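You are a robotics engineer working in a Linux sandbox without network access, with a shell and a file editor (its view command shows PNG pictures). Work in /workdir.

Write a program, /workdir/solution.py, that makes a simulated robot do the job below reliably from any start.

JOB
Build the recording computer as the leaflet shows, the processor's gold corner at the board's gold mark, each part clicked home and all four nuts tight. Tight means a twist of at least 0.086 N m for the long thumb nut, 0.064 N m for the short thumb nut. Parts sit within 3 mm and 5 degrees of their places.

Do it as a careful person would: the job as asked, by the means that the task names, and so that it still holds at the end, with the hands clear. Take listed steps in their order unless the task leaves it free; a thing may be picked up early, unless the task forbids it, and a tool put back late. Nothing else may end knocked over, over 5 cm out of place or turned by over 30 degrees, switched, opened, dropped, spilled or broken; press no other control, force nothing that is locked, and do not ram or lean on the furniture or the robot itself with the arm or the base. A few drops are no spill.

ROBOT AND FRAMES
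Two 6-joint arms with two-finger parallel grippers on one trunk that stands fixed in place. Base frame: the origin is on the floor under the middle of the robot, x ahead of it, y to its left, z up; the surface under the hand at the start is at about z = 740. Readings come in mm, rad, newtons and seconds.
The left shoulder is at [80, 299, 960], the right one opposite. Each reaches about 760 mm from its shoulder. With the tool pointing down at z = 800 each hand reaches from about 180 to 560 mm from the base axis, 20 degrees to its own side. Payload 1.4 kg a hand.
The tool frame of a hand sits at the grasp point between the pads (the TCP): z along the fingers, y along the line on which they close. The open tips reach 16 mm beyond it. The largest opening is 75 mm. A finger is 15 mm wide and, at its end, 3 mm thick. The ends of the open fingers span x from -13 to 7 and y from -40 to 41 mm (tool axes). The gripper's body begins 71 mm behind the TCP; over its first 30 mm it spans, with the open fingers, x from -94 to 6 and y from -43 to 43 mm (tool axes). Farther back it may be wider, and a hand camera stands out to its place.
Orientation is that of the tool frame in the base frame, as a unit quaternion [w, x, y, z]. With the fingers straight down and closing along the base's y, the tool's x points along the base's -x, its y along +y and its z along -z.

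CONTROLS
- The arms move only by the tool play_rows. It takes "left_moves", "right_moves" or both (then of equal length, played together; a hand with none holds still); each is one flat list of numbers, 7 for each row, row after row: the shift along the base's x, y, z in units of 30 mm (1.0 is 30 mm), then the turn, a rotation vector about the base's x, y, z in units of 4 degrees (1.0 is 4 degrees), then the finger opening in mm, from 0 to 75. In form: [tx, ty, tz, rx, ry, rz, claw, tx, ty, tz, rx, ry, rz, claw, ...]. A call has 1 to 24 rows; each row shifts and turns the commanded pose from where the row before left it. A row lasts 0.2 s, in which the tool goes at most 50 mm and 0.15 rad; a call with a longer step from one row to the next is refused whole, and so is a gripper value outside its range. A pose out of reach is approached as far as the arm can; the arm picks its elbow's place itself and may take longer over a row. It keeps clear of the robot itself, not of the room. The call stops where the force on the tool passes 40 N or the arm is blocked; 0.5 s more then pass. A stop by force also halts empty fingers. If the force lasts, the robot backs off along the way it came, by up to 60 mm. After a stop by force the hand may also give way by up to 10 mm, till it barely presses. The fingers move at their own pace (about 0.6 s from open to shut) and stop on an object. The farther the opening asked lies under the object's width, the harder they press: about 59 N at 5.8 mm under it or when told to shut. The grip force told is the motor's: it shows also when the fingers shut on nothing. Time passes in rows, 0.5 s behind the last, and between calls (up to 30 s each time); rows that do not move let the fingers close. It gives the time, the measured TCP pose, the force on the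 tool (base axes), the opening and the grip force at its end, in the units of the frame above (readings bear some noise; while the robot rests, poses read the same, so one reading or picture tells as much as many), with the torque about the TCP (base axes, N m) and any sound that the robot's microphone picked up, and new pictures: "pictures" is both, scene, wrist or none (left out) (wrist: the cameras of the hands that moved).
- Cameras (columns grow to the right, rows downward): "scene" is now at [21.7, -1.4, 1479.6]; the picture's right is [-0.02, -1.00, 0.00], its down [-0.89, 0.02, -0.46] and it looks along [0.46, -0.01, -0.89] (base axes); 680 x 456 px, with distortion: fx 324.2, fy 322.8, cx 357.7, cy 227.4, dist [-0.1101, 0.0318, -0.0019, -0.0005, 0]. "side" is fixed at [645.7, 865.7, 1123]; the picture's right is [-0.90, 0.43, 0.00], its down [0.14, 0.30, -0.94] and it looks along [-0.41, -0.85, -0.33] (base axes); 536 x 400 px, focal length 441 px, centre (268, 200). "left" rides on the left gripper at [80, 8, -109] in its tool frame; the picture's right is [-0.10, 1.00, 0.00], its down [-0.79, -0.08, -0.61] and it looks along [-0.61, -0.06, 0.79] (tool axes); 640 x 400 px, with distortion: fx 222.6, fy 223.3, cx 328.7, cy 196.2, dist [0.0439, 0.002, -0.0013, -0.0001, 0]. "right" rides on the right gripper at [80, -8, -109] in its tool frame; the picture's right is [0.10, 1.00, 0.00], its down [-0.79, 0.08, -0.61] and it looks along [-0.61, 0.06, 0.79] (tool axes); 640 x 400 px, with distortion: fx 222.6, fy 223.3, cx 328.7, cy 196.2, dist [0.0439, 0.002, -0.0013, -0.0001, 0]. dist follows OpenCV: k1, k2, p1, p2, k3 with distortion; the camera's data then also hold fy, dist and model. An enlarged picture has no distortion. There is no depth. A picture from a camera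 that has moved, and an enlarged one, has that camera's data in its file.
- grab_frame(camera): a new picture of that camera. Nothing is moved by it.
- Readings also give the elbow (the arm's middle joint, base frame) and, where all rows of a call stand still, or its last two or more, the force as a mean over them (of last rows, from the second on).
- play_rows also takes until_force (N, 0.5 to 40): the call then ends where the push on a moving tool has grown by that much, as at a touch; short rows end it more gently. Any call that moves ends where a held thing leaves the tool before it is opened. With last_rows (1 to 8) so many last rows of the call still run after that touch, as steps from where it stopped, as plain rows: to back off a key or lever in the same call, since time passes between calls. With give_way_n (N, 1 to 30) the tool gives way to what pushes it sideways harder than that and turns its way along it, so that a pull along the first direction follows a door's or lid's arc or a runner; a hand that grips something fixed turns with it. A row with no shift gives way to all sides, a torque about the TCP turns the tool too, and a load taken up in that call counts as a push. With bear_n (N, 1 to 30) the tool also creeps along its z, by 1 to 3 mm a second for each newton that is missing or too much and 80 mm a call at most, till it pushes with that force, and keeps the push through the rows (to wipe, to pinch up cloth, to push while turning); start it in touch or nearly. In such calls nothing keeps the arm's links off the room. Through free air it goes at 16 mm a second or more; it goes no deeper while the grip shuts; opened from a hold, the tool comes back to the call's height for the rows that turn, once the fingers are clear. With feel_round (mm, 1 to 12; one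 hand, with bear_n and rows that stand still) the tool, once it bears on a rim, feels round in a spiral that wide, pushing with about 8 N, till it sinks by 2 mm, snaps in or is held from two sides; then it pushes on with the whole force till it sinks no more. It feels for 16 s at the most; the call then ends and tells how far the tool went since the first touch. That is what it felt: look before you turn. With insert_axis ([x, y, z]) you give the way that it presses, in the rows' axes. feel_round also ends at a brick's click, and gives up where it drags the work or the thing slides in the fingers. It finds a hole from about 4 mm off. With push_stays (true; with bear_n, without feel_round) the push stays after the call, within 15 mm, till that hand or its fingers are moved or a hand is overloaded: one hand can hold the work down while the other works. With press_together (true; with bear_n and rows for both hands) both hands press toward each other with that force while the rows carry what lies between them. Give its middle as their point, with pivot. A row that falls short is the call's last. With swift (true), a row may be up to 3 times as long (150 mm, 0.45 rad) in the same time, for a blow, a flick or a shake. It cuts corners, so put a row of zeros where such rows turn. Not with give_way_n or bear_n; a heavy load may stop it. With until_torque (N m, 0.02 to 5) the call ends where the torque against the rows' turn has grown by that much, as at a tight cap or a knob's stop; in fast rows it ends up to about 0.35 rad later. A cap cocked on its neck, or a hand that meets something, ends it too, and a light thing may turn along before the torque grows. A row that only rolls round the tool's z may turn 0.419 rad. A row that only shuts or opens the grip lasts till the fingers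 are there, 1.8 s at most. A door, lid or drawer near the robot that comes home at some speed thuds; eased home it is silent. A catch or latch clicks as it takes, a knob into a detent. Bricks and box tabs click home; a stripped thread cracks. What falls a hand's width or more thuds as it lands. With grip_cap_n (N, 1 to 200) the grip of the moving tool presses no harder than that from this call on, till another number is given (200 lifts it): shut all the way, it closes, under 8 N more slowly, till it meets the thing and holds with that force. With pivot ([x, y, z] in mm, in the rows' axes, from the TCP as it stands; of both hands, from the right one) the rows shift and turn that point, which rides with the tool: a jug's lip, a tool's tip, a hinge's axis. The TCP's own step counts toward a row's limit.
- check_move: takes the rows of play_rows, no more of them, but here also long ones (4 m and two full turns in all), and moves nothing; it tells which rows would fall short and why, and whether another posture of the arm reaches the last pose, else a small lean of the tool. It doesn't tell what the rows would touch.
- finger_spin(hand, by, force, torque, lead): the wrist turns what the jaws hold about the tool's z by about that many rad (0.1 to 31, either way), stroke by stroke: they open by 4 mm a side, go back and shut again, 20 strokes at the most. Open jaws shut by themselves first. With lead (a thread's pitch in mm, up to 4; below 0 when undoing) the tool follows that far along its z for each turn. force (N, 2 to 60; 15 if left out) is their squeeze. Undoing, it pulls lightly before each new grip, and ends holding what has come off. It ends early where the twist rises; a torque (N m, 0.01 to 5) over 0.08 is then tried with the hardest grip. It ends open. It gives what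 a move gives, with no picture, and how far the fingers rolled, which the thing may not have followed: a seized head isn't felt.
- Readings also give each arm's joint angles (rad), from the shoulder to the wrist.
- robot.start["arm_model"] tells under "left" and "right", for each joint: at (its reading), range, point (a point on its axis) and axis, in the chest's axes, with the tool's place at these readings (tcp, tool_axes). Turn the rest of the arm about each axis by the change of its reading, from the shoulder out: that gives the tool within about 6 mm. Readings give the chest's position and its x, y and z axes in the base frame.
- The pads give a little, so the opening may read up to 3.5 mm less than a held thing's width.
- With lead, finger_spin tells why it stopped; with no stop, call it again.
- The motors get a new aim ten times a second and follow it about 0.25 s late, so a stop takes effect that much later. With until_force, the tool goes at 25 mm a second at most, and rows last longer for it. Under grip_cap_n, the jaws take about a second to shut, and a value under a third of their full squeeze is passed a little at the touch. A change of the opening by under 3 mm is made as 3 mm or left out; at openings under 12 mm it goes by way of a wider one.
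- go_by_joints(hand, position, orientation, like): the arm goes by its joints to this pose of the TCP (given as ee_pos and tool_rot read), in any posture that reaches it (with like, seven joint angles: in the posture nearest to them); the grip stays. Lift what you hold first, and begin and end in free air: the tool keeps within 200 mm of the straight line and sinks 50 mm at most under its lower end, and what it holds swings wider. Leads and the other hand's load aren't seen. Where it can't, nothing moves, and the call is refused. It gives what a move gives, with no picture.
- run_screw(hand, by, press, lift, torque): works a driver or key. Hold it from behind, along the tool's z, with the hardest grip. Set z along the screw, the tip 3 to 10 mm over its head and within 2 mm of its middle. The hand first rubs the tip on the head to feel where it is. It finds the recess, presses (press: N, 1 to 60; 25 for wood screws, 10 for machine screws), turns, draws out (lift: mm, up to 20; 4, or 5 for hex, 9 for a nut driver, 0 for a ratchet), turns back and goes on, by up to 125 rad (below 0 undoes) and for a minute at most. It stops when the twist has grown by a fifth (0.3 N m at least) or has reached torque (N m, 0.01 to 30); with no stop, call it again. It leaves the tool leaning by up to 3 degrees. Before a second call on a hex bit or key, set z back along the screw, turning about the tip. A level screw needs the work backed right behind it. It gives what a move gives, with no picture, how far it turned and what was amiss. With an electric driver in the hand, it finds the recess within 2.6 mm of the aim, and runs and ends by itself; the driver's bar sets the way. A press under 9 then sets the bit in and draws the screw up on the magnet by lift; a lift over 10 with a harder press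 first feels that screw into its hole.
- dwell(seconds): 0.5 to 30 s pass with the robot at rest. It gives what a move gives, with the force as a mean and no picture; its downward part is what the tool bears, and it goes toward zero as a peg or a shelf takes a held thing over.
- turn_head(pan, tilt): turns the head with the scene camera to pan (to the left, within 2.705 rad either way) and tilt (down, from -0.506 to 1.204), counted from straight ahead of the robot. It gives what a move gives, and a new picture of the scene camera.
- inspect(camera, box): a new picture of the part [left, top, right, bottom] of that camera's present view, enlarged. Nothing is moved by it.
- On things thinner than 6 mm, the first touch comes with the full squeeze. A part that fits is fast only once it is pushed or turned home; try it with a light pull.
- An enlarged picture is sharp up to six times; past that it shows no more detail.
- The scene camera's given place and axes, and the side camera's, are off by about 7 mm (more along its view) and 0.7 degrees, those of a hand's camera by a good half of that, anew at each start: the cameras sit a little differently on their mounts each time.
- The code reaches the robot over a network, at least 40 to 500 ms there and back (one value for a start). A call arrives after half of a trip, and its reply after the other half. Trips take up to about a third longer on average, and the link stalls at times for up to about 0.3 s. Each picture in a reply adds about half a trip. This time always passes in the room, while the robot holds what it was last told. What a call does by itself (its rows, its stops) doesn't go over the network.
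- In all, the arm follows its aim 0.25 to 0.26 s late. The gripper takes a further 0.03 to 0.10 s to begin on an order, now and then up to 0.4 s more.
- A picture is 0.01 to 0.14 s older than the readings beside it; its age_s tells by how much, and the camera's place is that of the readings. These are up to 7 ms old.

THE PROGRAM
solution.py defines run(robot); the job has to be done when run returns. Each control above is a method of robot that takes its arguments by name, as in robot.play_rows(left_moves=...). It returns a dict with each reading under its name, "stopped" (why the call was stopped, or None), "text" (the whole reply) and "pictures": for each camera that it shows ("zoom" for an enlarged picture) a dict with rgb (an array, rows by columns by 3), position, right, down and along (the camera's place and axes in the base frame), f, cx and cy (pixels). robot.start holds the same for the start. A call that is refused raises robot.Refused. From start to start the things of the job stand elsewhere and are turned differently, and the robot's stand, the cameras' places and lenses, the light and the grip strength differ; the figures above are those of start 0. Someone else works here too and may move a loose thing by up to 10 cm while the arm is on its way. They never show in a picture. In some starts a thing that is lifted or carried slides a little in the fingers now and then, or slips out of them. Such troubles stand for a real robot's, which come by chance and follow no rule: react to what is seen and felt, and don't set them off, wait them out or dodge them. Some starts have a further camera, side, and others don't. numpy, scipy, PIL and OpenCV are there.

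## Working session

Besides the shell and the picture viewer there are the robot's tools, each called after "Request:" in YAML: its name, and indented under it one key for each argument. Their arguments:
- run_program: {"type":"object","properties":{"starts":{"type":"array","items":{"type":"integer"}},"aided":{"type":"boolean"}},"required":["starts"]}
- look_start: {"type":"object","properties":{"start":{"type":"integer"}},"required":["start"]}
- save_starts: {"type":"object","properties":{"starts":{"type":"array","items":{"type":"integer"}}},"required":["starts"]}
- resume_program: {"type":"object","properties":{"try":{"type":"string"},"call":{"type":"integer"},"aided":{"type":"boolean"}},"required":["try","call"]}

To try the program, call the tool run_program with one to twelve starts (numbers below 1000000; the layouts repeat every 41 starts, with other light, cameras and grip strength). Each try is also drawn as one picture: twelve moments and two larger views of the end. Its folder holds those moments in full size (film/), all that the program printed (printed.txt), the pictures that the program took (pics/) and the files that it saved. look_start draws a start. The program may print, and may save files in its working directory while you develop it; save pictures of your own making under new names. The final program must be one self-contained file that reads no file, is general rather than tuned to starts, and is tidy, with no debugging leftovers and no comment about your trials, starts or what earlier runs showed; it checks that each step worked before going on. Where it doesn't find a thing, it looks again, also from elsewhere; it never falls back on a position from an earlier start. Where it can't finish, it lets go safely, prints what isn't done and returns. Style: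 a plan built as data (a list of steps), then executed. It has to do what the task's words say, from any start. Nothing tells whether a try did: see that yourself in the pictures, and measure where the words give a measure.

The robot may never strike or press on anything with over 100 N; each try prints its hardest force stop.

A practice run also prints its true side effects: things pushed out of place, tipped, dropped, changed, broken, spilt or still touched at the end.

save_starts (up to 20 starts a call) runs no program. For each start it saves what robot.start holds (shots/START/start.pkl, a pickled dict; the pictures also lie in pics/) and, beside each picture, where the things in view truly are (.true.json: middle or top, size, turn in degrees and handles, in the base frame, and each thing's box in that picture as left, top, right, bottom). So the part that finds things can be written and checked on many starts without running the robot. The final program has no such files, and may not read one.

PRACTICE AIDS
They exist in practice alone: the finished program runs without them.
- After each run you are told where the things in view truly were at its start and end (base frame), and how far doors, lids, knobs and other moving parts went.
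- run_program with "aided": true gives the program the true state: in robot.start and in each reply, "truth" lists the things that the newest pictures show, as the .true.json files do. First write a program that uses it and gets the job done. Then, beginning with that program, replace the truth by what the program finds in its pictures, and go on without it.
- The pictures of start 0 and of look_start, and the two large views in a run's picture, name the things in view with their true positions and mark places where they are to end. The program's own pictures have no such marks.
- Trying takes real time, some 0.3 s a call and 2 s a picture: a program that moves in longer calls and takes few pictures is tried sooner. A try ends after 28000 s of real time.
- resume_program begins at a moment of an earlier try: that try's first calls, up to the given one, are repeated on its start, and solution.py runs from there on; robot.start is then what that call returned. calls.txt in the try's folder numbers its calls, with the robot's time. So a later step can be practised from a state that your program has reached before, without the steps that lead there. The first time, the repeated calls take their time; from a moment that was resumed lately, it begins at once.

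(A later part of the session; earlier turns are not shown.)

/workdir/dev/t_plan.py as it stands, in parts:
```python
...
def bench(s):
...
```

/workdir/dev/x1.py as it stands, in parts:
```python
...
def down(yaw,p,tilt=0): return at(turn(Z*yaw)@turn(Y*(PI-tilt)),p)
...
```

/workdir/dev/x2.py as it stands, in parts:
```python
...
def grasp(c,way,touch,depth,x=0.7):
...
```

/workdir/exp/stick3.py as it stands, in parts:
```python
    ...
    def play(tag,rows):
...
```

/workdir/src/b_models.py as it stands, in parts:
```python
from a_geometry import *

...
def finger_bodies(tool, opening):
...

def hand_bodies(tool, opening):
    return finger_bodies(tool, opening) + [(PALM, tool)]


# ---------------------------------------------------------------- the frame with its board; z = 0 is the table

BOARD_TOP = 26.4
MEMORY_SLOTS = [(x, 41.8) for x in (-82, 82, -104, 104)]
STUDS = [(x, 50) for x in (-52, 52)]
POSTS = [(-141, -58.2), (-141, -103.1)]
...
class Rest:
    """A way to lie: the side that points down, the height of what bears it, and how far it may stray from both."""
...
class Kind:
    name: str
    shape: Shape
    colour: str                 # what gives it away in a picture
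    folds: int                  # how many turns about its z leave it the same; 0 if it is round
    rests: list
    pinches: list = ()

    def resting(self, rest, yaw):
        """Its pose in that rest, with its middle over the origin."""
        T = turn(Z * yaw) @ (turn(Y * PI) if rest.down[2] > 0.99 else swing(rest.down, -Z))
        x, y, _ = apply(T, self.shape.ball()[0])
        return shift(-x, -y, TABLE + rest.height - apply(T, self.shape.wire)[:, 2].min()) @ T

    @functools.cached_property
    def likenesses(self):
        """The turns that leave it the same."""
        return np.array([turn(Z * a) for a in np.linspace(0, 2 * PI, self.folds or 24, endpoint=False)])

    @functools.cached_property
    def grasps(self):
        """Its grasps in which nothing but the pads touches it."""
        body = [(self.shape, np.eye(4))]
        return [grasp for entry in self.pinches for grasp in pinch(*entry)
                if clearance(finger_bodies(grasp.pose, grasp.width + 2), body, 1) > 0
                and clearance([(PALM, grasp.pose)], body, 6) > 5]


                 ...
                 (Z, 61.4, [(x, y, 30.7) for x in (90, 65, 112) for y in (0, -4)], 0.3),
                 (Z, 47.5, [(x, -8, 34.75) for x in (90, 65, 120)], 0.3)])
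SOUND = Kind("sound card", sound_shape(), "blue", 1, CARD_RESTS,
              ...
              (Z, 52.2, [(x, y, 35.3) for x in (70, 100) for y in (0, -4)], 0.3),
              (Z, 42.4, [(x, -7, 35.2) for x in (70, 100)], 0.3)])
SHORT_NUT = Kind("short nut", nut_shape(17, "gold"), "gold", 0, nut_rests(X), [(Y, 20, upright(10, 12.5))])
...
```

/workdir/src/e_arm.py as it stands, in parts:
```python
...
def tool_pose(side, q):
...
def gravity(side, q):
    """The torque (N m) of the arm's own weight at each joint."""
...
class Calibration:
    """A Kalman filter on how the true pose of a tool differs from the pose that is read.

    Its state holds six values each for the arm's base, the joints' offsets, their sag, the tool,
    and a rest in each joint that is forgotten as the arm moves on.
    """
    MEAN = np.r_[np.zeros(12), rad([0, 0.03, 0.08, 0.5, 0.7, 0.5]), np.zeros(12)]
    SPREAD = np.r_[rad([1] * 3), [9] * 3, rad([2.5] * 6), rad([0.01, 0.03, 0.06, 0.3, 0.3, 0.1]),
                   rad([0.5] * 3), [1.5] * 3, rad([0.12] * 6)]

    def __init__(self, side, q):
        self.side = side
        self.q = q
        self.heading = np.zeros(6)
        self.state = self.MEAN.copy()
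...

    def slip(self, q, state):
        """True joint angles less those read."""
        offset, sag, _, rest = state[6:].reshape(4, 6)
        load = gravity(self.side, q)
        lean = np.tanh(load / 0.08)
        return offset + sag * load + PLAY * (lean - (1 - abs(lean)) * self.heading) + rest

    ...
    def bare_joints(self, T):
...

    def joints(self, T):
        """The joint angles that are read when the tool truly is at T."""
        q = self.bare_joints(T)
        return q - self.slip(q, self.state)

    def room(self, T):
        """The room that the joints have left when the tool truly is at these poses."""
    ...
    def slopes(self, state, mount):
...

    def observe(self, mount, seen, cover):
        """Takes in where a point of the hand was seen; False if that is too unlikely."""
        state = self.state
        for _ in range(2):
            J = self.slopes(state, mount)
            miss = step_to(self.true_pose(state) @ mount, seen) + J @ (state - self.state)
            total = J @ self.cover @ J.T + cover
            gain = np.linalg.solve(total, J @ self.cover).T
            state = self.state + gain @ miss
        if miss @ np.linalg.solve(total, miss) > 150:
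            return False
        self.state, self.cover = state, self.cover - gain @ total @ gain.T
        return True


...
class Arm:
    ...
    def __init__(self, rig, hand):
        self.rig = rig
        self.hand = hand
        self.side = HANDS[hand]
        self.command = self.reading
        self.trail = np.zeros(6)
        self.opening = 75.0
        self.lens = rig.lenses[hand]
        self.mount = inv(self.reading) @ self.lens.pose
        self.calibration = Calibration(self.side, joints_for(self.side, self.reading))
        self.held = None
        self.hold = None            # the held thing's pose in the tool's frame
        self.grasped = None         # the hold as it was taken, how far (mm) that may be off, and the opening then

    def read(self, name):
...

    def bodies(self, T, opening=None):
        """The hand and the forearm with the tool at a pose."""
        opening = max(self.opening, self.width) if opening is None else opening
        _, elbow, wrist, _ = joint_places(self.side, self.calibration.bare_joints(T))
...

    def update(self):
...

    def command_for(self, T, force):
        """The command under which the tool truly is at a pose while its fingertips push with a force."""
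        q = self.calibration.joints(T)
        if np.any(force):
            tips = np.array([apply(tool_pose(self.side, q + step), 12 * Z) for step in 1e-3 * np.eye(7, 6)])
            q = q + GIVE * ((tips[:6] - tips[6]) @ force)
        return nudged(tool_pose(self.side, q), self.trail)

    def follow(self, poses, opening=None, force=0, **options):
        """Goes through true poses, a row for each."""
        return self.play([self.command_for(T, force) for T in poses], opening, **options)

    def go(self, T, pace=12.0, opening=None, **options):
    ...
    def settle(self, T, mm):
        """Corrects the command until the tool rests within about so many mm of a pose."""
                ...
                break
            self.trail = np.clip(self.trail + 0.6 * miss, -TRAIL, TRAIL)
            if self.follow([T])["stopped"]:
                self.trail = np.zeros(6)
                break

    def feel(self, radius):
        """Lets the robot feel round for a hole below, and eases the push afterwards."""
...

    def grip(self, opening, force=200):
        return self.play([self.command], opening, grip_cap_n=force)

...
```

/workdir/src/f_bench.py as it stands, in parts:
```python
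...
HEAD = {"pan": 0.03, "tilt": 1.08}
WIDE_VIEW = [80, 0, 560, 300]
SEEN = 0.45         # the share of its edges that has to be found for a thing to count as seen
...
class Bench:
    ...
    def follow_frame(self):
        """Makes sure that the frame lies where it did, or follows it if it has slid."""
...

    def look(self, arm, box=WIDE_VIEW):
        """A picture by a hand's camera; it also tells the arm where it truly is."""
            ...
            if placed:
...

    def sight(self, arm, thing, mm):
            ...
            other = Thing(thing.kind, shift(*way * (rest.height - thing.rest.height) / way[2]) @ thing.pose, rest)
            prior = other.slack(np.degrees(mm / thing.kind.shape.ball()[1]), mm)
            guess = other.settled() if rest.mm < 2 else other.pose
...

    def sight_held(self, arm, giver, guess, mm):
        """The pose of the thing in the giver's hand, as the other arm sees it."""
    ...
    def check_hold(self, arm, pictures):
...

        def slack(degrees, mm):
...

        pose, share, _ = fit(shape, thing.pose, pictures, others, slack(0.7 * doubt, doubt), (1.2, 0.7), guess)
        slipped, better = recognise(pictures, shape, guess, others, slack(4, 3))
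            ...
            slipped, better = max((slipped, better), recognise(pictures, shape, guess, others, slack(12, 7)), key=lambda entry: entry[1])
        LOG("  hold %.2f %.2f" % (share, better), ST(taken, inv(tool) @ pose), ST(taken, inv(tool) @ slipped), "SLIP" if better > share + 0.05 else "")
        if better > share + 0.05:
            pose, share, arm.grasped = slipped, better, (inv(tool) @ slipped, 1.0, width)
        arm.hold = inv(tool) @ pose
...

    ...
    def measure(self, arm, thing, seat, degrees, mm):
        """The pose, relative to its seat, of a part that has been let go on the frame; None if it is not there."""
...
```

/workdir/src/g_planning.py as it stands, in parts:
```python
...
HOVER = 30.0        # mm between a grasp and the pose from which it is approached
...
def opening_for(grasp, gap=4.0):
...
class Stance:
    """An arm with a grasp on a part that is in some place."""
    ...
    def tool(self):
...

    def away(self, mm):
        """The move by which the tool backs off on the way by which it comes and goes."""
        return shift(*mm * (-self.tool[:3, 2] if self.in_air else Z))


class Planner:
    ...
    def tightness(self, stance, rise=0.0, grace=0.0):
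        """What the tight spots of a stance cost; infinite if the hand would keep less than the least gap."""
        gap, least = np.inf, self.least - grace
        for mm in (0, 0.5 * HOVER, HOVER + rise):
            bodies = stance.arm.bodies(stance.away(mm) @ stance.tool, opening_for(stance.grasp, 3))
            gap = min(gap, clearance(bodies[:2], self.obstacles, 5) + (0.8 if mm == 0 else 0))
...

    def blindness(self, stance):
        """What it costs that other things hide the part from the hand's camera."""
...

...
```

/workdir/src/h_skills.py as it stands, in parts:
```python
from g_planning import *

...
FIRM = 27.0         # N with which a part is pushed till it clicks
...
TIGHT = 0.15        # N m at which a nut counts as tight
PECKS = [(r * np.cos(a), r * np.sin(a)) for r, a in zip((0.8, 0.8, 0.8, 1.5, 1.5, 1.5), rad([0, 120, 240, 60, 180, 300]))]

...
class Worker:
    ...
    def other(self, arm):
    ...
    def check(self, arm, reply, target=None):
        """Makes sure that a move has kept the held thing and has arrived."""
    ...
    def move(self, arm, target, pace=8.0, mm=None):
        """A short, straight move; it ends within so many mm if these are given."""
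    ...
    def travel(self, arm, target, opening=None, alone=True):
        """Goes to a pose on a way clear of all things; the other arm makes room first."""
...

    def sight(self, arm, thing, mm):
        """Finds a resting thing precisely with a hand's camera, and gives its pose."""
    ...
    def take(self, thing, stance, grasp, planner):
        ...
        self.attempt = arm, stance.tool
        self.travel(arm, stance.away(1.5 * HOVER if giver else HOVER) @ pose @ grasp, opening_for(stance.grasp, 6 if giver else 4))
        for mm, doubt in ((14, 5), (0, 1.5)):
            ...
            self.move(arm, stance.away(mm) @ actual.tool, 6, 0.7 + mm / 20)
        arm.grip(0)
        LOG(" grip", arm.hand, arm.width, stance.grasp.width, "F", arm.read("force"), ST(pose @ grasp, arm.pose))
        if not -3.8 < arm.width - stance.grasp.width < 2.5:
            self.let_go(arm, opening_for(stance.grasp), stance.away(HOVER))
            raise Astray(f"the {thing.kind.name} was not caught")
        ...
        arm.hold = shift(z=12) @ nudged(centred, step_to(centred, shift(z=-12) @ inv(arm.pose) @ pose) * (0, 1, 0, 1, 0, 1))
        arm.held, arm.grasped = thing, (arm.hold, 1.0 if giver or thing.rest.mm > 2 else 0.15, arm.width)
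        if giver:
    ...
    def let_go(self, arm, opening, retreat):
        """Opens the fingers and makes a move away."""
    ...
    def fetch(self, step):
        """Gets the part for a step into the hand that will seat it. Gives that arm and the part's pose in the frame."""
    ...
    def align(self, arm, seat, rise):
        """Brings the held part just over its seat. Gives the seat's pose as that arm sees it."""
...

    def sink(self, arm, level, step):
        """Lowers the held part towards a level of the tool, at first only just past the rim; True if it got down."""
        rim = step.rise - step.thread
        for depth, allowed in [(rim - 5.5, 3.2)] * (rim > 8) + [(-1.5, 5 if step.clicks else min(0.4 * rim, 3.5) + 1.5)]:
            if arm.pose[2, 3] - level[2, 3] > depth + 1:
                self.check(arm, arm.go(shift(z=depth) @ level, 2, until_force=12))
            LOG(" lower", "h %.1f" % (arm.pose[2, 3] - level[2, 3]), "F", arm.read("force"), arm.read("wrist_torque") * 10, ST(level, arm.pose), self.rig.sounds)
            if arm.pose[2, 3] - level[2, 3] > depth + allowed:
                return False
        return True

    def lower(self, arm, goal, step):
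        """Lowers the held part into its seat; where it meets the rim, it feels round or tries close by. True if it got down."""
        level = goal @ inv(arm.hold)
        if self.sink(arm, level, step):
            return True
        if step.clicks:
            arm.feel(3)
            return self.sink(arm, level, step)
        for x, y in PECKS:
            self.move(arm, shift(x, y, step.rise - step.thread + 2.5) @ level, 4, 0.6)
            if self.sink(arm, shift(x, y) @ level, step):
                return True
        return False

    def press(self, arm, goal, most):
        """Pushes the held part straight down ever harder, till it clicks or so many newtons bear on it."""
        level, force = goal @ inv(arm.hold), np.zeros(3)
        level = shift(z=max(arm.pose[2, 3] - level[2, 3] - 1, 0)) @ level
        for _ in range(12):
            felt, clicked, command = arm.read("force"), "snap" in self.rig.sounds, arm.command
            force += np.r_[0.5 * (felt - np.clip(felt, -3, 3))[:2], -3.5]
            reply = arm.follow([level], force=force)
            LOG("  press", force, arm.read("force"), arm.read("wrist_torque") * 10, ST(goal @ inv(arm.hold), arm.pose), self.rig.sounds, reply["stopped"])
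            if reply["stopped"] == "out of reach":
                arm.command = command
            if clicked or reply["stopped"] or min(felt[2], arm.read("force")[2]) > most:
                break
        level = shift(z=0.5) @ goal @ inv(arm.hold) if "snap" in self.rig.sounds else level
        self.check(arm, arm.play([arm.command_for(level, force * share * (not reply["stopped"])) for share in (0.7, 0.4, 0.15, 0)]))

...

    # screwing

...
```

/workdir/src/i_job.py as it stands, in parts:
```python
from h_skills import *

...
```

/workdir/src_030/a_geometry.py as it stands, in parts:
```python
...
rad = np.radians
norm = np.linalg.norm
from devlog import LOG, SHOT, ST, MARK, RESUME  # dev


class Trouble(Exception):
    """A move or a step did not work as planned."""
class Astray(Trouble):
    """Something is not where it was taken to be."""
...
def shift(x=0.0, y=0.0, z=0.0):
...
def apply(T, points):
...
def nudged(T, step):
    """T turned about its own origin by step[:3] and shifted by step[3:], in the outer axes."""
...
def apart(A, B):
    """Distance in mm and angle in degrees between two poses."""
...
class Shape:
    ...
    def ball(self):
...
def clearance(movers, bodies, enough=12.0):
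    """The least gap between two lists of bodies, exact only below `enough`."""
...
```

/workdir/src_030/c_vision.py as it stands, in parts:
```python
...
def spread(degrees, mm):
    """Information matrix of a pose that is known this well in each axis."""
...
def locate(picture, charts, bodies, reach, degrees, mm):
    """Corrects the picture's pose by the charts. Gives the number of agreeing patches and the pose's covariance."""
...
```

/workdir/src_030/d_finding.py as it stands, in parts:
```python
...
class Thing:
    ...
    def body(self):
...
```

```bash
cd /workdir; cat src/d_finding.py; cat dev/hook.py; cat dev/lg.sh; cat dev/tab.py
```

```text
from c_vision import *

AREA = (130, 780), (-660, 720)
SEARCH_ORDER = [SOUND, MEMORY, CHIP_COOLER, FAN, GRAPHICS, HEAT_SINK, PROCESSOR, DRIVE, SHORT_NUT, LONG_NUT]
NEIGHBOURS = {(MEMORY, MEMORY): [(-32, 0, 20), (32, 0, 20)], (DRIVE, DRIVE): [(35, 0, 50), (-35, 0, 50)],
              (PROCESSOR, DRIVE): [(52, 0, 29), (87, 0, 29)]}


# ---------------------------------------------------------------- finding things in the head's picture

@dataclass(eq=False)
class Thing:
    kind: Kind
    pose: np.ndarray
    rest: Rest
    score: float = 0.0
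    eye: np.ndarray = None      # from where it was last seen
    seat: np.ndarray = None     # its pose in the frame, once it is built in

    @property
    def body(self):
        return self.kind.shape, self.pose

    @property
    def middle(self):
        return apply(self.pose, self.kind.shape.ball()[0])

    def surround(self, margin, pose=None):
        """Corners of a box round it."""
        points = apply(self.pose if pose is None else pose, self.kind.shape.wire)
        return np.array(list(itertools.product(*zip(points.min(0) - margin, points.max(0) + margin))))

    def settled(self):
        """Its pose, put exactly into its rest."""
        T = about(self.middle, swing(self.pose[:3, :3] @ self.rest.down, -Z)) @ self.pose
        return shift(z=TABLE + self.rest.height - apply(T, self.kind.shape.wire)[:, 2].min()) @ T

    def slack(self, degrees, mm):
        """How firmly it is taken to stay in its rest, and within so much of its place on the table."""
        level = np.r_[self.pose[:3, :3] @ self.rest.level / rad(0.2), 0, 0, 0]
        return spread([self.rest.degrees, self.rest.degrees, degrees], [mm, mm, self.rest.mm]) + np.outer(level, level)


class Finder:
    """Finds things of known kinds in one picture of the table."""

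    def __init__(self, picture, bodies, ghosts=()):
        self.picture = picture
        self.bodies = list(bodies)
        self.ghosts = list(ghosts)
        self.view = picture.from_above(*AREA, TABLE, 2.0)
        bare = (self.view.valid * self.view.free_of(self.bodies + picture.screens))[60:-60, 60:260] > 0
        self.wood = np.median(chroma(self.view.rgb[60:-60, 60:260][bare if bare.any() else ~bare]), 0)
        field = edge_field(self.view, 0.5)
        self.corners = cv2.GaussianBlur(norm(field, axis=2), (0, 0), 3) - norm(cv2.GaussianBlur(field, (0, 0), 3), axis=2)

    def peaks(self, evidence, blur, gap, least, count):
        """Places on the table where the evidence peaks, apart from what is known already."""
        evidence = evidence * self.view.valid * self.view.free_of(self.bodies + self.view.screens, 2)
        evidence = cv2.GaussianBlur(evidence.astype(np.float32), (0, 0), blur / 2)
        places = []
        while len(places) < count and evidence.max() > least:
            place = cv2.minMaxLoc(evidence)[3]
            cv2.circle(evidence, place, int(gap / 2), 0, -1)
            places.append(self.view.on_level(np.array(place), TABLE))
        return places

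    def seeds(self, kind):
        """Where to look for a kind: first by its colour, then wherever there are corners."""
        size = kind.shape.ball()[1]
        places = []
        if kind.colour:
            evidence = likeness(self.view.smooth(), self.wood, kind.colour) * (self.corners if kind.colour == "grey" else 1)
            places = self.peaks(evidence, 0.3 * size, 0.9 * size, 0.01, 4)
        return places + self.peaks(self.corners, max(3.0, 0.15 * size), 0.9 * size, 0.04, 3 if places else 12)

    def refine(self, thing, reach):
        """Fits a thing to the picture and scores it."""
        shape, guess = thing.kind.shape, thing.settled()
        for grain, reaches in ((reach / 3.5, (reach, reach / 2)), (0, (1.6, 0.9))):
            part = self.picture.cut(thing.surround(2 * reach), grain)
            if part is None:
                return thing
            thing.pose, share, _ = fit(shape, thing.pose, [part], self.bodies, thing.slack(20, 10), reaches, guess)
        colour = colour_share(part, self.wood, shape, thing.pose, self.bodies)
        telling = thing.kind.colour or (thing.kind is LONG_NUT and abs(thing.rest.down[2]) < 0.9)
        thing.score = share * (0.5 + 0.5 * colour if telling else 1.0) - 0.04 * thing.rest.rare
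        return thing

    def near(self, kind, seed, radius, rests):
        """The best match of a kind within a radius of a place on the table."""
        middle, size = kind.shape.ball()
        cell = float(np.clip(size / 28, 1.0, 4.0))
        tries = []
        for rest in rests:
            folds = (kind.folds or 1000) if abs(rest.down[2]) > 0.99 else 1
            yaws = np.linspace(0, 2 * PI / folds, int(np.ceil(2.6 * size / cell / folds)), endpoint=False)
            poses = [kind.resting(rest, yaw) for yaw in yaws]
            x, y, _ = self.view.on_level(self.view.project(seed), apply(poses[0], middle)[2])
            found = hunt(self.picture, self.wood, kind.shape, [shift(x, y) @ T for T in poses], radius, cell, self.bodies)
            others = [entry for entry in found if apart(entry[1], found[0][1])[1] > 40]
            tries += [(score, Thing(kind, pose, rest, eye=self.picture.eye)) for score, pose in found[:1] + others[:1]]
        tries.sort(key=lambda entry: -entry[0])
        things = [self.refine(thing, 2.2 * cell) for score, thing in tries[:4] if score > 0.7 * tries[0][0]]
        taken = [apply(T, middle) for shape, T in self.bodies + self.ghosts if shape is kind.shape]
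        things = [thing for thing in things if all(norm(thing.middle - place) > 14 for place in taken)]
        return max(things, key=lambda thing: thing.score, default=None)

    def find(self, kind, hints=(), radius=None, least=0.46):
        """The best match of a kind, or None; it looks at the hinted places first. It counts as known from then on."""
        seeds = list(hints) + ([] if radius else self.seeds(kind))
        best = None
        for rare, seed in itertools.product((False, True), seeds):
            rests = [rest for rest in kind.rests if rest.rare == rare]
            thing = self.near(kind, seed, radius or 0.5 * kind.shape.ball()[1] + 14, rests)
            if thing and thing.score > (best.score if best else least):
                best = thing
            if best and best.score > 0.58:
                break
        if best:
            self.bodies.append(best.body)
        return best

    def behind(self, point):
        """The place on the table that the camera sees behind a point."""
        return self.view.on_level(self.view.project(point), TABLE)

    def parts(self, wanted, former=()):
        """Looks for one part of each kind listed, first where such parts were before or may stand in a row."""
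        found = []
        for kind in sorted(wanted, key=SEARCH_ORDER.index):
            hints = [apply(thing.pose, place) for thing in found for place in NEIGHBOURS.get((thing.kind, kind), ())]
            hints = [thing.middle for thing in former if thing.kind is kind] + hints
            hints = [self.behind(point) for point in hints if all(norm(point - t.middle) > 15 for t in found)]
            thing = self.find(kind, hints)
            found += [thing] if thing else []
        return found

    def furniture(self, frame, parts, former=()):
        """The racks, from the parts that stand in them or else from the picture, and the pin board."""
        found = []
        x, y, _ = frame.middle
        for kind, owners, seed in ((MEMORY_RACK, {MEMORY: (0, 0, 0)}, (x + 100, y + 300)),
                                   (STAND, {PROCESSOR: (35, 0, 0)}, (x + 120, y - 350)),
                                   (CARD_RACK, {GRAPHICS: (97, -30, 0), SOUND: (97, 30, 0)}, (x - 100, y + 330)),
                                   (PIN_BOARD, {}, (x - 130, y - 330))):
            standing = [thing for thing in parts if thing.kind in owners and thing.rest is thing.kind.rests[0]]
            thing = next((thing for thing in former if thing.kind is kind), None)
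            if standing and not (thing and self.refine(thing, 2).score > 0.25):
                place = np.mean([apply(thing.pose, owners[thing.kind]) for thing in standing], 0)
                thing = Thing(kind, flat(*place[:2], yaw_of(standing[0].pose)), kind.rests[0])
            elif not standing:
                thing = self.find(kind, [thing.middle if thing else np.r_[seed, TABLE]], 120 if thing else 190, 0.25) or thing
            found += [thing] if thing else []
        return found
"""dev helpers: checkpoints, logging"""
import sys; sys.path.append('/workdir/src')
import sys,os,time,pickle,copyreg,hashlib; sys.path.insert(0,'/workdir/dev')
import numpy as np, cv2
cv2.setNumThreads(1)
np.set_printoptions(precision=2,suppress=True,linewidth=170)
import b_models as M
class Spy:
    def __init__(s,robot,n=0): s.r=robot; s.n=n; s.start=robot.start; s.Refused=robot.Refused; s.truth=robot.start.get('truth'); s.t=robot.start.get('time')
    def __getattr__(s,k):
        if k.startswith('__'): raise AttributeError(k)
        def f(**a):
            s.n+=1; r=getattr(s.r,k)(**a)
            if r.get('truth'):
                s.truth=r['truth']
                with open('truth.txt','a') as f: f.write('%d %s\n'%(s.n,'; '.join('%s %s y%s t%s'%(t['name'],t.get('centre'),t.get('yaw'),t.get('tilt')) for t in s.truth)))
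            x=[l for l in r['text'].split('\n') if not l.startswith(('left_','right_','left joints','right joints','chest','head','time','truth','stops so far','Picture','picture','zoom'))]
            if x and k=='play_rows':
                with open('texts.txt','a') as f: f.write('%d %s\n'%(s.n,' | '.join(x)[:400]))
            s.t=r.get('time',s.t); s.last=r
            return r
        return f
def consts():
    d={}
    for k,v in vars(M).items():
        if isinstance(v,(M.Kind,M.Shape)): d[k]=v
        if isinstance(v,M.Kind):
            for i,r in enumerate(v.rests): d['%s.%d'%(k,i)]=r
            d[k+'.shape']=v.shape
    return d
def dump(obj,path):
    ids={id(v):k for k,v in consts().items()}
    class P(pickle.Pickler):
        def persistent_id(s,o): return 'robot' if isinstance(o,Spy) else ids.get(id(o))
    with open(path,'wb') as f: P(f).dump(obj)
def load(path,robot=None):
    d=consts()
    class U(pickle.Unpickler):
        def persistent_load(s,k): return robot if k=='robot' else d[k]
    return U(open(path,'rb')).load()
import glob
def key(r): return '_'.join('%.1f'%v for v in np.r_[r['time'],r['left_ee_pos'],r['right_ee_pos']])
os.makedirs('/workdir/ck',exist_ok=True)
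def checkpoint(obj,rig,name=''):
    r=rig.call('dwell',seconds=0.5); dump((obj,rig.robot.n),'/workdir/ck/%s.pkl'%key(r))
def restore(robot):
    if not robot.start.get('time'): return None
    v=lambda k:np.array(k.split('_'),float); me=v(key(robot.start))
    d,f=min((np.linalg.norm(v(os.path.basename(f)[:-4])-me)-1e-5*(os.path.getmtime(f)-time.time()),f) for f in glob.glob('/workdir/ck/*.pkl'))
    if d>2: print('restore off by',d)
    obj,robot.n=load(f,robot); return obj
src=open('/workdir/dev/meas.py').read()
from c_vision import *
exec(src[src.index('def draw'):src.index('def shows')])
count=[0]
def shot(picture,bodies,name,**k):
    count[0]+=1; cv2.imwrite('o%03d_%s.jpg'%(count[0],name),draw(picture,bodies,**k)[...,::-1])
#!/bin/bash
# lg.sh RUN START FROM TO [exclude regex]
awk -v a=$3 -v b=$4 '{ if (match($0,/@[0-9]+\//)) {n=substr($0,RSTART+1,RLENGTH-2)+0}; if (n>=a && n<=b) print }' /workdir/runs/$1_start$2/log.txt | grep -vE "${5:-XXX}" | sed -e 's/ cpu[0-9]*$//' -e 's/the commanded pose is now the measured one//' -e 's/  */ /g' | cut -c1-${W:-170}
import sys,re,glob
run=sys.argv[1]; pat=sys.argv[2]
for f in sorted(glob.glob('runs/%s_start*/log.txt'%run),key=lambda f:int(re.findall(r'start(\d+)',f)[0])):
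    on=False; out=''
    for l in open(f):
        if l.startswith('====='):
            if out: print(out)
            on=bool(re.search(pat,l)); out=(re.findall(r'start(\d+)',f)[0]+' '+' '.join(l.split()[1:-2][-2:])+': ') if on else ''
        elif on:
            if l.startswith('route'): out+=''.join(re.findall(r"'(\w+)'",l)[-1:])+' '
            if l.startswith('  miss'): last=l.split()[1]+'('+' '.join(l.split('|')[1].split()[:2])+')'
            if l.startswith(' lower'): out+=('F' if 'True' in l else ' m'+last+' ')+'h'+l.split()[3]+' '
            if l.startswith('  press'): pf=re.findall(r'\[([^\]]*)\]',l); snap='snap' in l; out=re.sub(r'P\S+ $','',out)+'P%s%s '%(pf[1].split()[2],'*'*snap)
            if l.startswith('  measure'): out+='z'+l.split()[-1][:-1]+' '
            if l.startswith('TROUBLE'): out+='!! '
    if out: print(out)
```

```bash
cd /workdir; cp -r src src_034; python - <<'EOF'
import re
def sub(f,a,b,n=1):
    s=open(f).read(); assert s.count(a)>=1,(f,a); assert n==0 or s.count(a)==n,(f,a,s.count(a)); open(f,'w').write(s.replace(a,b))
A,B,E,F,G,H=['src/'+n+'.py' for n in ('a_geometry','b_models','e_arm','f_bench','g_planning','h_skills')]
sub(A,"norm = np.linalg.norm\n","norm = np.linalg.norm\ncv2.setNumThreads(1)\n")
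# models
sub(B,"""def hand_bodies(tool, opening):
    return finger_bodies(tool, opening) + [(PALM, tool)]
""",'''def hand_bodies(tool, opening):
    return finger_bodies(tool, opening) + [(PALM, tool)]


def lift_for(tool, body, way=Z):
    """How far the tool has to back off along a way for its fingertips to be clear of a body."""
    tips = apply(tool, [(6.3, 0, 16), (-5, 0, 16), (-17, 0, 3)])
    return max((apply(body[1], body[0].wire) @ way).max() - (tips @ way).min() + 4, 12)
''')
sub(B,"    pinches: list = ()\n","    pinches: list = ()\n    plug: tuple = (0, 0, 0)     # where it meets resistance as it is pushed home\n")
sub(B,"[(x, -8, 34.75) for x in (90, 65, 120)], 0.3)])","[(x, -8, 34.75) for x in (90, 65, 120)], 0.3)], (76, 0, 0))")
sub(B,"[(x, -7, 35.2) for x in (70, 100)], 0.3)])","[(x, -7, 35.2) for x in (70, 100)], 0.3)], (44, 0, 0))")
# arm
sub(E,"rad([0, 0.03, 0.08, 0.5, 0.7, 0.5])","rad([0.03, 0.03, 0.08, 0.5, 0.7, 0.5])")
sub(E,'''    def slip(self, q, state):
        """True joint angles less those read."""
        offset, sag, _, rest = state[6:].reshape(4, 6)
        load = gravity(self.side, q)
''','''    def slip(self, q, state, torques=0):
        """True joint angles less those read, while the joints push on something with these torques."""
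        offset, sag, _, rest = state[6:].reshape(4, 6)
        load = gravity(self.side, q) - torques
''')
sub(E,'''    def joints(self, T):
        """The joint angles that are read when the tool truly is at T."""
        q = self.bare_joints(T)
        return q - self.slip(q, self.state)
''','''    def joints(self, T, torques=0):
        """The joint angles that are read when the tool truly is at T."""
        q = self.bare_joints(T)
        return q - self.slip(q, self.state, torques)
''')
sub(E,'''    def observe(self, mount''','''    def doubt(self, mount):
        """How many mm a point of the hand may be from where it is taken to be."""
        J = self.slopes(self.state, mount)[3:]
        return float(np.sqrt(np.trace(J @ self.cover @ J.T)))

    def observe(self, mount''')
sub(E,'''    def command_for(self, T, force):
        """The command under which the tool truly is at a pose while its fingertips push with a force."""
        q = self.calibration.joints(T)
        if np.any(force):
            tips = np.array([apply(tool_pose(self.side, q + step), 12 * Z) for step in 1e-3 * np.eye(7, 6)])
            q = q + GIVE * ((tips[:6] - tips[6]) @ force)
        return nudged(tool_pose(self.side, q), self.trail)

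    def follow(self, poses, opening=None, force=0, **options):
        """Goes through true poses, a row for each."""
        return self.play([self.command_for(T, force) for T in poses], opening, **options)
''','''    def command_for(self, T, force=0):
        """The command under which the tool truly is at a pose while the plug of the held part pushes with a force."""
        torques = 0
        if np.any(force):
            q, plug = self.calibration.bare_joints(T), apply(self.hold, self.held.kind.plug)
            places = np.array([apply(tool_pose(self.side, q + step), plug) for step in 1e-3 * np.eye(7, 6)])
            torques = (places[:6] - places[6]) @ force
        return nudged(tool_pose(self.side, self.calibration.joints(T, torques) + GIVE * torques), self.trail)

    def follow(self, poses, opening=None, **options):
        """Goes through true poses, a row for each."""
        return self.play([self.command_for(T) for T in poses], opening, **options)
''')
sub(E,'''            self.trail = np.clip(self.trail + 0.6 * miss, -TRAIL, TRAIL)
            if self.follow([T])["stopped"]:
                self.trail = np.zeros(6)
                break
''','''            self.trail = np.clip(self.trail + np.clip(0.6 * miss, -TRAIL / 5, TRAIL / 5), -TRAIL, TRAIL)
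            if self.follow([T])["stopped"] or norm(self.read("force")) > 22:
                self.trail = np.zeros(6)
                break
''')
s=open(E).read(); a=s.index("    def feel(self, radius)"); b=s.index("    def grip(self")
open(E,'w').write(s[:a]+s[b:])
sub(E,'''    def bodies(self, T, opening=None):''','''    @property
    def doubt(self):
        return self.calibration.doubt(self.mount @ shift(z=250))

    def bodies(self, T, opening=None):''')
sub(E,"# the hold as it was taken, how far (mm) that may be off, and the opening then","# the hold as it was taken, by how many degrees that may be off, and the opening then")
# bench
sub(F,'WIDE_VIEW = [80, 0, 560, 300]','WIDE_VIEWS = [80, 0, 560, 300], [0, 0, 640, 400]')
s=open(F).read(); a=s.index("    def look(self"); b=s.index("    def sight(self")
open(F,'w').write(s[:a]+'''    def look(self, arm):
        """A picture by a hand's camera; it also tells the arm where it truly is."""
        pictures, doubt = functools.cache(lambda k: arm.picture(WIDE_VIEWS[k])), arm.doubt
        for reach, k in itertools.product(sorted({float(np.clip(3 * doubt, 5, 40)), 40.0}), (0, 1)):
            picture = pictures(k)
            picture.pose = arm.pose @ arm.mount
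            count, cover = locate(picture, [self.table_chart, self.board_chart], self.bodies(), reach, 4, 15)
            before = arm.pose  # dev
            placed = count >= (25 if reach > 12 else 10) and arm.calibration.observe(
                arm.mount, picture.pose, 2 * cover + np.linalg.inv(spread(0.04, 0.15)))
            LOG("  look", arm.hand, round(doubt, 1), round(reach), "full" * k, count, placed, ST(before, arm.pose))
            if placed:
                break
        arm.update()
        picture = pictures(0)
        picture.pose, picture.screens = arm.pose @ arm.mount, finger_bodies(arm.pose, arm.width)
        return picture

'''+s[b:])
sub(F,'''        tries = []
        for rest in rests if thing.rest in rests else [thing.rest]:''','''        tries, blur = [], np.linalg.inv(spread(0.1 * arm.doubt, 0.6 * arm.doubt))
        for rest in rests if thing.rest in rests else [thing.rest]:''')
sub(F,"prior = other.slack(np.degrees(mm / thing.kind.shape.ball()[1]), mm)","prior = np.linalg.inv(np.linalg.inv(other.slack(np.degrees(mm / thing.kind.shape.ball()[1]), mm)) + blur)")
sub(F,"slack(0.7 * doubt, doubt), (1.2, 0.7), guess)","slack(doubt, 0.7 + doubt / 2), (2, 1.2, 0.7), guess)")
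sub(F,'''        LOG("  hold %.2f %.2f" % (share, better), ST(taken, inv(tool) @ pose), ST(taken, inv(tool) @ slipped), "SLIP" if better > share + 0.05 else "")
        if better > share + 0.05:
''','''        pads = inv(pose) @ tool @ shift(z=10)
        margin = min(0.03 + np.dot(apart(pose @ pads, slipped @ pads), (0.018, 0.006)), 0.15)
        LOG("  hold %.2f %.2f" % (share, better), ST(taken, inv(tool) @ pose), ST(taken, inv(tool) @ slipped), "SLIP" if better > share + margin else "")
        if better > share + margin:
''')
# planning
sub(G,'''    def away(self, mm):
        """The move by which the tool backs off on the way by which it comes and goes."""
        return shift(*mm * (-self.tool[:3, 2] if self.in_air else Z))
''','''    @property
    def way(self):
        """The direction from which the tool comes and in which it goes."""
        return -self.tool[:3, 2] if self.in_air else Z

    def away(self, mm):
        return shift(*mm * self.way)

    def lift(self, kind):
        return min(lift_for(self.tool, (kind.shape, self.place), self.way), HOVER if self.in_air else 3 * HOVER)
''')
sub(G,'''        gap, least = np.inf, self.least - grace
        for mm in (0, 0.5 * HOVER, HOVER + rise):
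''','''        gap, least, top = np.inf, self.least - grace, max(HOVER + rise, stance.lift(self.kind) + 0.4 * HOVER)
        if stance.arm.calibration.room(stance.away(top) @ stance.tool) < 0.01 - grace / 50:
            return np.inf
        for mm in (0, 0.5 * HOVER, top):
''')
sub(G,'''    def blindness(self''','''    def opening(self, stance):
        """The opening that leaves the fingers about as much room inside as outside."""
        gaps = {gap: clearance(finger_bodies(stance.tool, opening_for(stance.grasp, gap)), self.obstacles, 6) for gap in (7, 5.5, 4)}
        return opening_for(stance.grasp, next(gap for gap in gaps if gaps[gap] > min(gap - 2, gaps[4] - 0.3)))

    def blindness(self''')
# skills
s=open(H).read()
a=s.index("FIRM = "); b=s.index("SQUEEZE")
s=s[:a]+'''FIRM = (3, 6, 9, 12, 16, 20, 24, 28)        # N with which a part is pushed, stage by stage, till it clicks
GENTLE = FIRM[:3]
ROCKING = [(1, 0), (1, 0), (-1, 0), (-1, 0), (0, 1), (0, 1), (0, -1), (0, -1), (0, 0)]
'''+s[b:]
s=s.replace("zip((0.8, 0.8, 0.8, 1.5, 1.5, 1.5), rad([0, 120, 240, 60, 180, 300]))]","zip([0] * 2 + [0.7] * 3 + [1.4] * 3, rad([0, 0, 0, 120, 240, 60, 180, 300]))]")
a=s.index("        self.travel(arm, stance.away(1.5 * HOVER if giver"); b=s.index("        arm.grip(0)\n")
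s=s[:a]+'''        lift = stance.lift(thing.kind)
        self.travel(arm, stance.away(max(HOVER, lift + 0.4 * HOVER)) @ pose @ grasp, planner.opening(stance))
        for doubt in (5, 1.5):
            pose = self.bench.sight_held(arm, giver, pose, doubt) if giver else self.sight(arm, thing, doubt)
            actual = Stance(arm, stance.grasp, pose, grasp @ inv(stance.grasp.pose))
            if not giver and (arm.calibration.room(actual.tool) < 0 or np.isinf(planner.tightness(actual, grace=2))):
                raise Trouble(f"the {thing.kind.name} needs another grasp")
            self.move(arm, stance.away(lift) @ actual.tool, 6, 0.7 + doubt / 5)
        reply = arm.go(actual.tool, 4, until_force=16)
        LOG("  approach", round(lift), arm.opening, reply["stopped"], arm.read("force"), ST(actual.tool, arm.pose))
        if reply["stopped"] and apart(arm.pose, actual.tool)[0] > 4:
            self.move(arm, stance.away(lift) @ actual.tool)
            raise Trouble(f"the fingers met something beside the {thing.kind.name}")
        arm.settle(actual.tool, 0.7)
'''+s[b:]
s=s.replace("(arm.hold, 1.0 if giver or thing.rest.mm > 2 else 0.15, arm.width)","(arm.hold, 1.0 if giver or thing.rest.mm > 2 or arm.doubt > 1.5 else 0.25, arm.width)")
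s=s.replace('''            self.let_go(arm, opening_for(stance.grasp), stance.away(HOVER))''','''            self.let_go(arm, planner.opening(stance), stance.away(lift))''')
a=s.index("    def sink(self"); b=s.index("    # screwing")
s=s[:a]+'''    def sink(self, arm, level, step):
        """Lowers the held part towards a level of the tool, at first only just past the rim; True if it got down."""
        rim = step.rise - step.thread
        last = (min(rim - 2, 4), 9 if rim < 8 else 3.5) if step.clicks else (-1.5, min(0.4 * rim, 3.5) + 1.5)
        for depth, allowed in [(rim - 5.5, 3.2)] * (rim > 8) + [last]:
            if arm.pose[2, 3] - level[2, 3] > depth + 1:
                self.check(arm, arm.go(shift(z=depth) @ level, 2, until_force=12))
            LOG(" lower", "h %.1f" % (arm.pose[2, 3] - level[2, 3]), "F", arm.read("force"), arm.read("wrist_torque") * 10, ST(level, arm.pose), self.rig.sounds)
            if arm.pose[2, 3] - level[2, 3] > depth + allowed:
                return False
        return True

    def rock(self, arm, level, pushes):
        """Pushes the held part down with each of the forces and rocks it a little, till it clicks. True if it did."""
        height, sideways = max(arm.pose[2, 3] - level[2, 3], 0), (level @ arm.hold)[:3, :2]
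        for push in pushes:
            base = shift(z=height - min(push / 6, 2, height)) @ level
            reply = arm.play([arm.command_for(base, min(push / 2, 4) * sideways @ way - push * Z) for way in ROCKING])
            LOG("  press", push, arm.read("force"), arm.read("wrist_torque") * 10, ST(level, arm.pose), self.rig.sounds, reply["stopped"])
            if reply["stopped"] or "snap" in self.rig.sounds:
                break
        base = shift(z=0.5) @ level if "snap" in self.rig.sounds else base
        self.check(arm, arm.play([arm.command_for(base, -push * share * Z * (not reply["stopped"])) for share in (1, 0.7, 0.4, 0.15, 0)]))
        return "snap" in self.rig.sounds

    def insert(self, arm, level, step):
        """Brings the held part from just over its seat down to a level of the tool. True if it got home."""
        self.rig.sounds = ""
        if not self.sink(arm, level, step):
            if self.rock(arm, level, GENTLE):
                return True
            if not self.sink(arm, level, step):
                return False
        return bool(step.thread) or self.rock(arm, level, FIRM if step.clicks else GENTLE) or not step.clicks

    def fit(self, step):
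        """Fetches a part and seats it, aiming a little aside if it does not go in; a nut is only put on its stud."""
        arm, seat = self.fetch(step)
        thing, rested = arm.held, shift(z=step.thread)
        for x, y in PECKS:
            level = rested @ self.align(arm, shift(x, y) @ seat, step.rise) @ inv(arm.hold)
            if self.insert(arm, level, step):
                break
            self.move(arm, shift(z=step.rise + 12) @ level, 4)
            arm.grasped = arm.hold, 1.0, arm.grasped[2]
        else:
            raise Trouble(f"the {thing.kind.name} does not go home")
        self.let_go(arm, min(arm.grasped[2] + 8, 75), shift(z=max(HOVER, min(lift_for(arm.pose, thing.body), HOVER + step.rise))))
        thing.seat, thing.pose = rested @ seat, self.bench.frame.pose @ rested @ seat
        self.bench.follow_frame()
        self.confirm(arm, thing, step)

    def confirm(self, arm, thing, step):
        """Checks by eye that a part that has been let go sits in its seat; if not, it counts as loose again."""
        off = self.bench.measure(arm, thing, thing.seat, 1.5, 1.5)
        if off is None and not step.clicks:
            self.bench.things.remove(thing)
            raise Astray(f"the {thing.kind.name} is not in its seat")
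        aside, height, lean = (4, 4, 6) if step.clicks else (2, 3 if step.thread else 1.6, 4)
        if off is not None and (norm(off[:2, 3]) > aside or not -4 < off[2, 3] < height or off[2, 2] < np.cos(rad(lean))):
            thing.pose, thing.seat, thing.eye = thing.pose @ off, None, thing.middle + Z
            thing.rest = Rest(-Z, thing.pose[2, 3] - TABLE, 2, 2.5)
            raise Trouble(f"the {thing.kind.name} sits askew")

'''+s[b:]
open(H,'w').write(s)
EOF
cd src && python -c "import i_job" && cd .. && grep -n "travel(arm, shift(z=rise" src/h_skills.py
```

```text
230:        self.travel(arm, shift(z=rise + HOVER) @ self.bench.frame.pose @ seat @ inv(arm.hold))
```

```bash
cd /workdir; python - <<'EOF'
f='src/h_skills.py'; s=open(f).read()
a="shift(z=max(HOVER, min(lift_for(arm.pose, thing.body), HOVER + step.rise)))"; assert a in s
open(f,'w').write(s.replace(a,"shift(z=max(HOVER, lift_for(arm.pose, thing.body)))"))
EOF
cd dev; cat t_plan.py | head -50; time timeout 500 python t_plan.py "[8,13]" 2>&1 | cut -c1-150 | tail -45
```

```text
from hook import *
from g_planning import *
import b_models as M
class Fake:
    def __init__(s): s.start=pickle.load(open('/workdir/shots/0/start.pkl','rb'))
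K={v.name:v for k,v in vars(M).items() if isinstance(v,Kind)}
STEPS=[(PROCESSOR,shift(0,50,31.4),3),(HEAT_SINK,shift(0,50,36.6),17)]+[(LONG_NUT,shift(x,y,43.3),14) for x,y in STUDS]+[(FAN,shift(0,50,73),5)]+[(MEMORY,shift(x,y,26.5),6) for x,y in MEMORY_SLOTS]+[(CHIP_COOLER,shift(82,-82,26.4),5),(GRAPHICS,shift(*POSTS[0],29),11),(SOUND,shift(*POSTS[1],29),11)]+[(SHORT_NUT,shift(x,y,92),10) for x,y in POSTS]+[(DRIVE,shift(x,y,13)@turn(Z*PI),20) for x,y in BAYS]
def tilt(s): return int(round(np.degrees(np.arccos(np.clip(-s.tool[2,2],-1,1)))))
def desc(r): return ' '.join('%s%s%d'%(s.arm.hand[0].upper(),'a' if s.in_air else '',tilt(s)) for s in r) if r else 'NONE'
def bench(s):
    b=Bench(Rig(Fake()),[]); b.things=[Thing(K[n],T,K[n].rests[i]) for n,T,i in pickle.load(open('/workdir/dev/found%d.pkl'%s,'rb'))]; b.frame=b.things[0]; b.rim=ConvexHull(np.vstack([t.middle[None] for t in b.things]+[apply(b.frame.pose,FRAME.shape.corners[0]*.9)])[:,:2]).equations; return b
if __name__=='__main__':
  for s in eval(sys.argv[1]):
    b=bench(s); done=[]; out=[]; t00=time.time()
    for kind,seat,rise in STEPS:
        c=[t for t in b.things if t.kind is kind and t not in done]
        if not c: out.append(kind.name[:3]+' ?'); continue
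        t=c[0]; t0=time.time(); p=Planner(b,t,b.frame.pose@seat,rise); cost,r=p.route()
        out.append('%s %s (%.1f%s)'%(kind.name[:3],desc(r),cost,'' if r else ' %d/%d'%(len(p.ends('start',p.holds)),len(p.ends('seat',p.holds))))+(' %.0fs'%(time.time()-t0) if time.time()-t0>5 else '')); t.pose=b.frame.pose@seat; done.append(t)
        if kind.folds==0: k=Planner(b,t,t.pose,0).stroke(); out[-1]+=' tw '+('%s/%.0f'%(desc([k[0]]),np.degrees(k[1])) if k else 'NONE')
    print(s,b.frame.pose[:2,3].round(),round(np.degrees(yaw_of(b.frame.pose))),'%.0fs'%(time.time()-t00),' | '.join(out),flush=True)
8 [442. -33.] -87 44s pro R30 R30 (2.4) | hea R15 R15 (0.2) | lon R15 R15 (0.5) tw L15/150 | lon R0 R0 (0.0) tw R15/195 | fan R15 R15 (0.4) | mem L15 
Traceback (most recent call last):
  File "/workdir/dev/t_plan.py", line 14, in <module>
    b=bench(s); done=[]; out=[]; t00=time.time()
  File "/workdir/dev/t_plan.py", line 11, in bench
    b=Bench(Rig(Fake()),[]); b.things=[Thing(K[n],T,K[n].rests[i]) for n,T,i in pickle.load(open('/workdir/dev/found%d.pkl'%s,'rb'))]; b.frame=b.thing
                                                                                            ~~~~^^^^^^^^^^^^^^^^^^^^^^^^^^^^^^^^^^^
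FileNotFoundError: [Errno 2] No such file or directory: '/workdir/dev/found13.pkl'
real	0m44.417s
user	0m44.547s
sys	0m0.072s
```

```bash
cd /workdir; python build.py dev; df -h /workdir | tail -1; du -sh runs
```

```text
/dev/vda        252G  7.1G   75G   9% /
3.7G	runs
```

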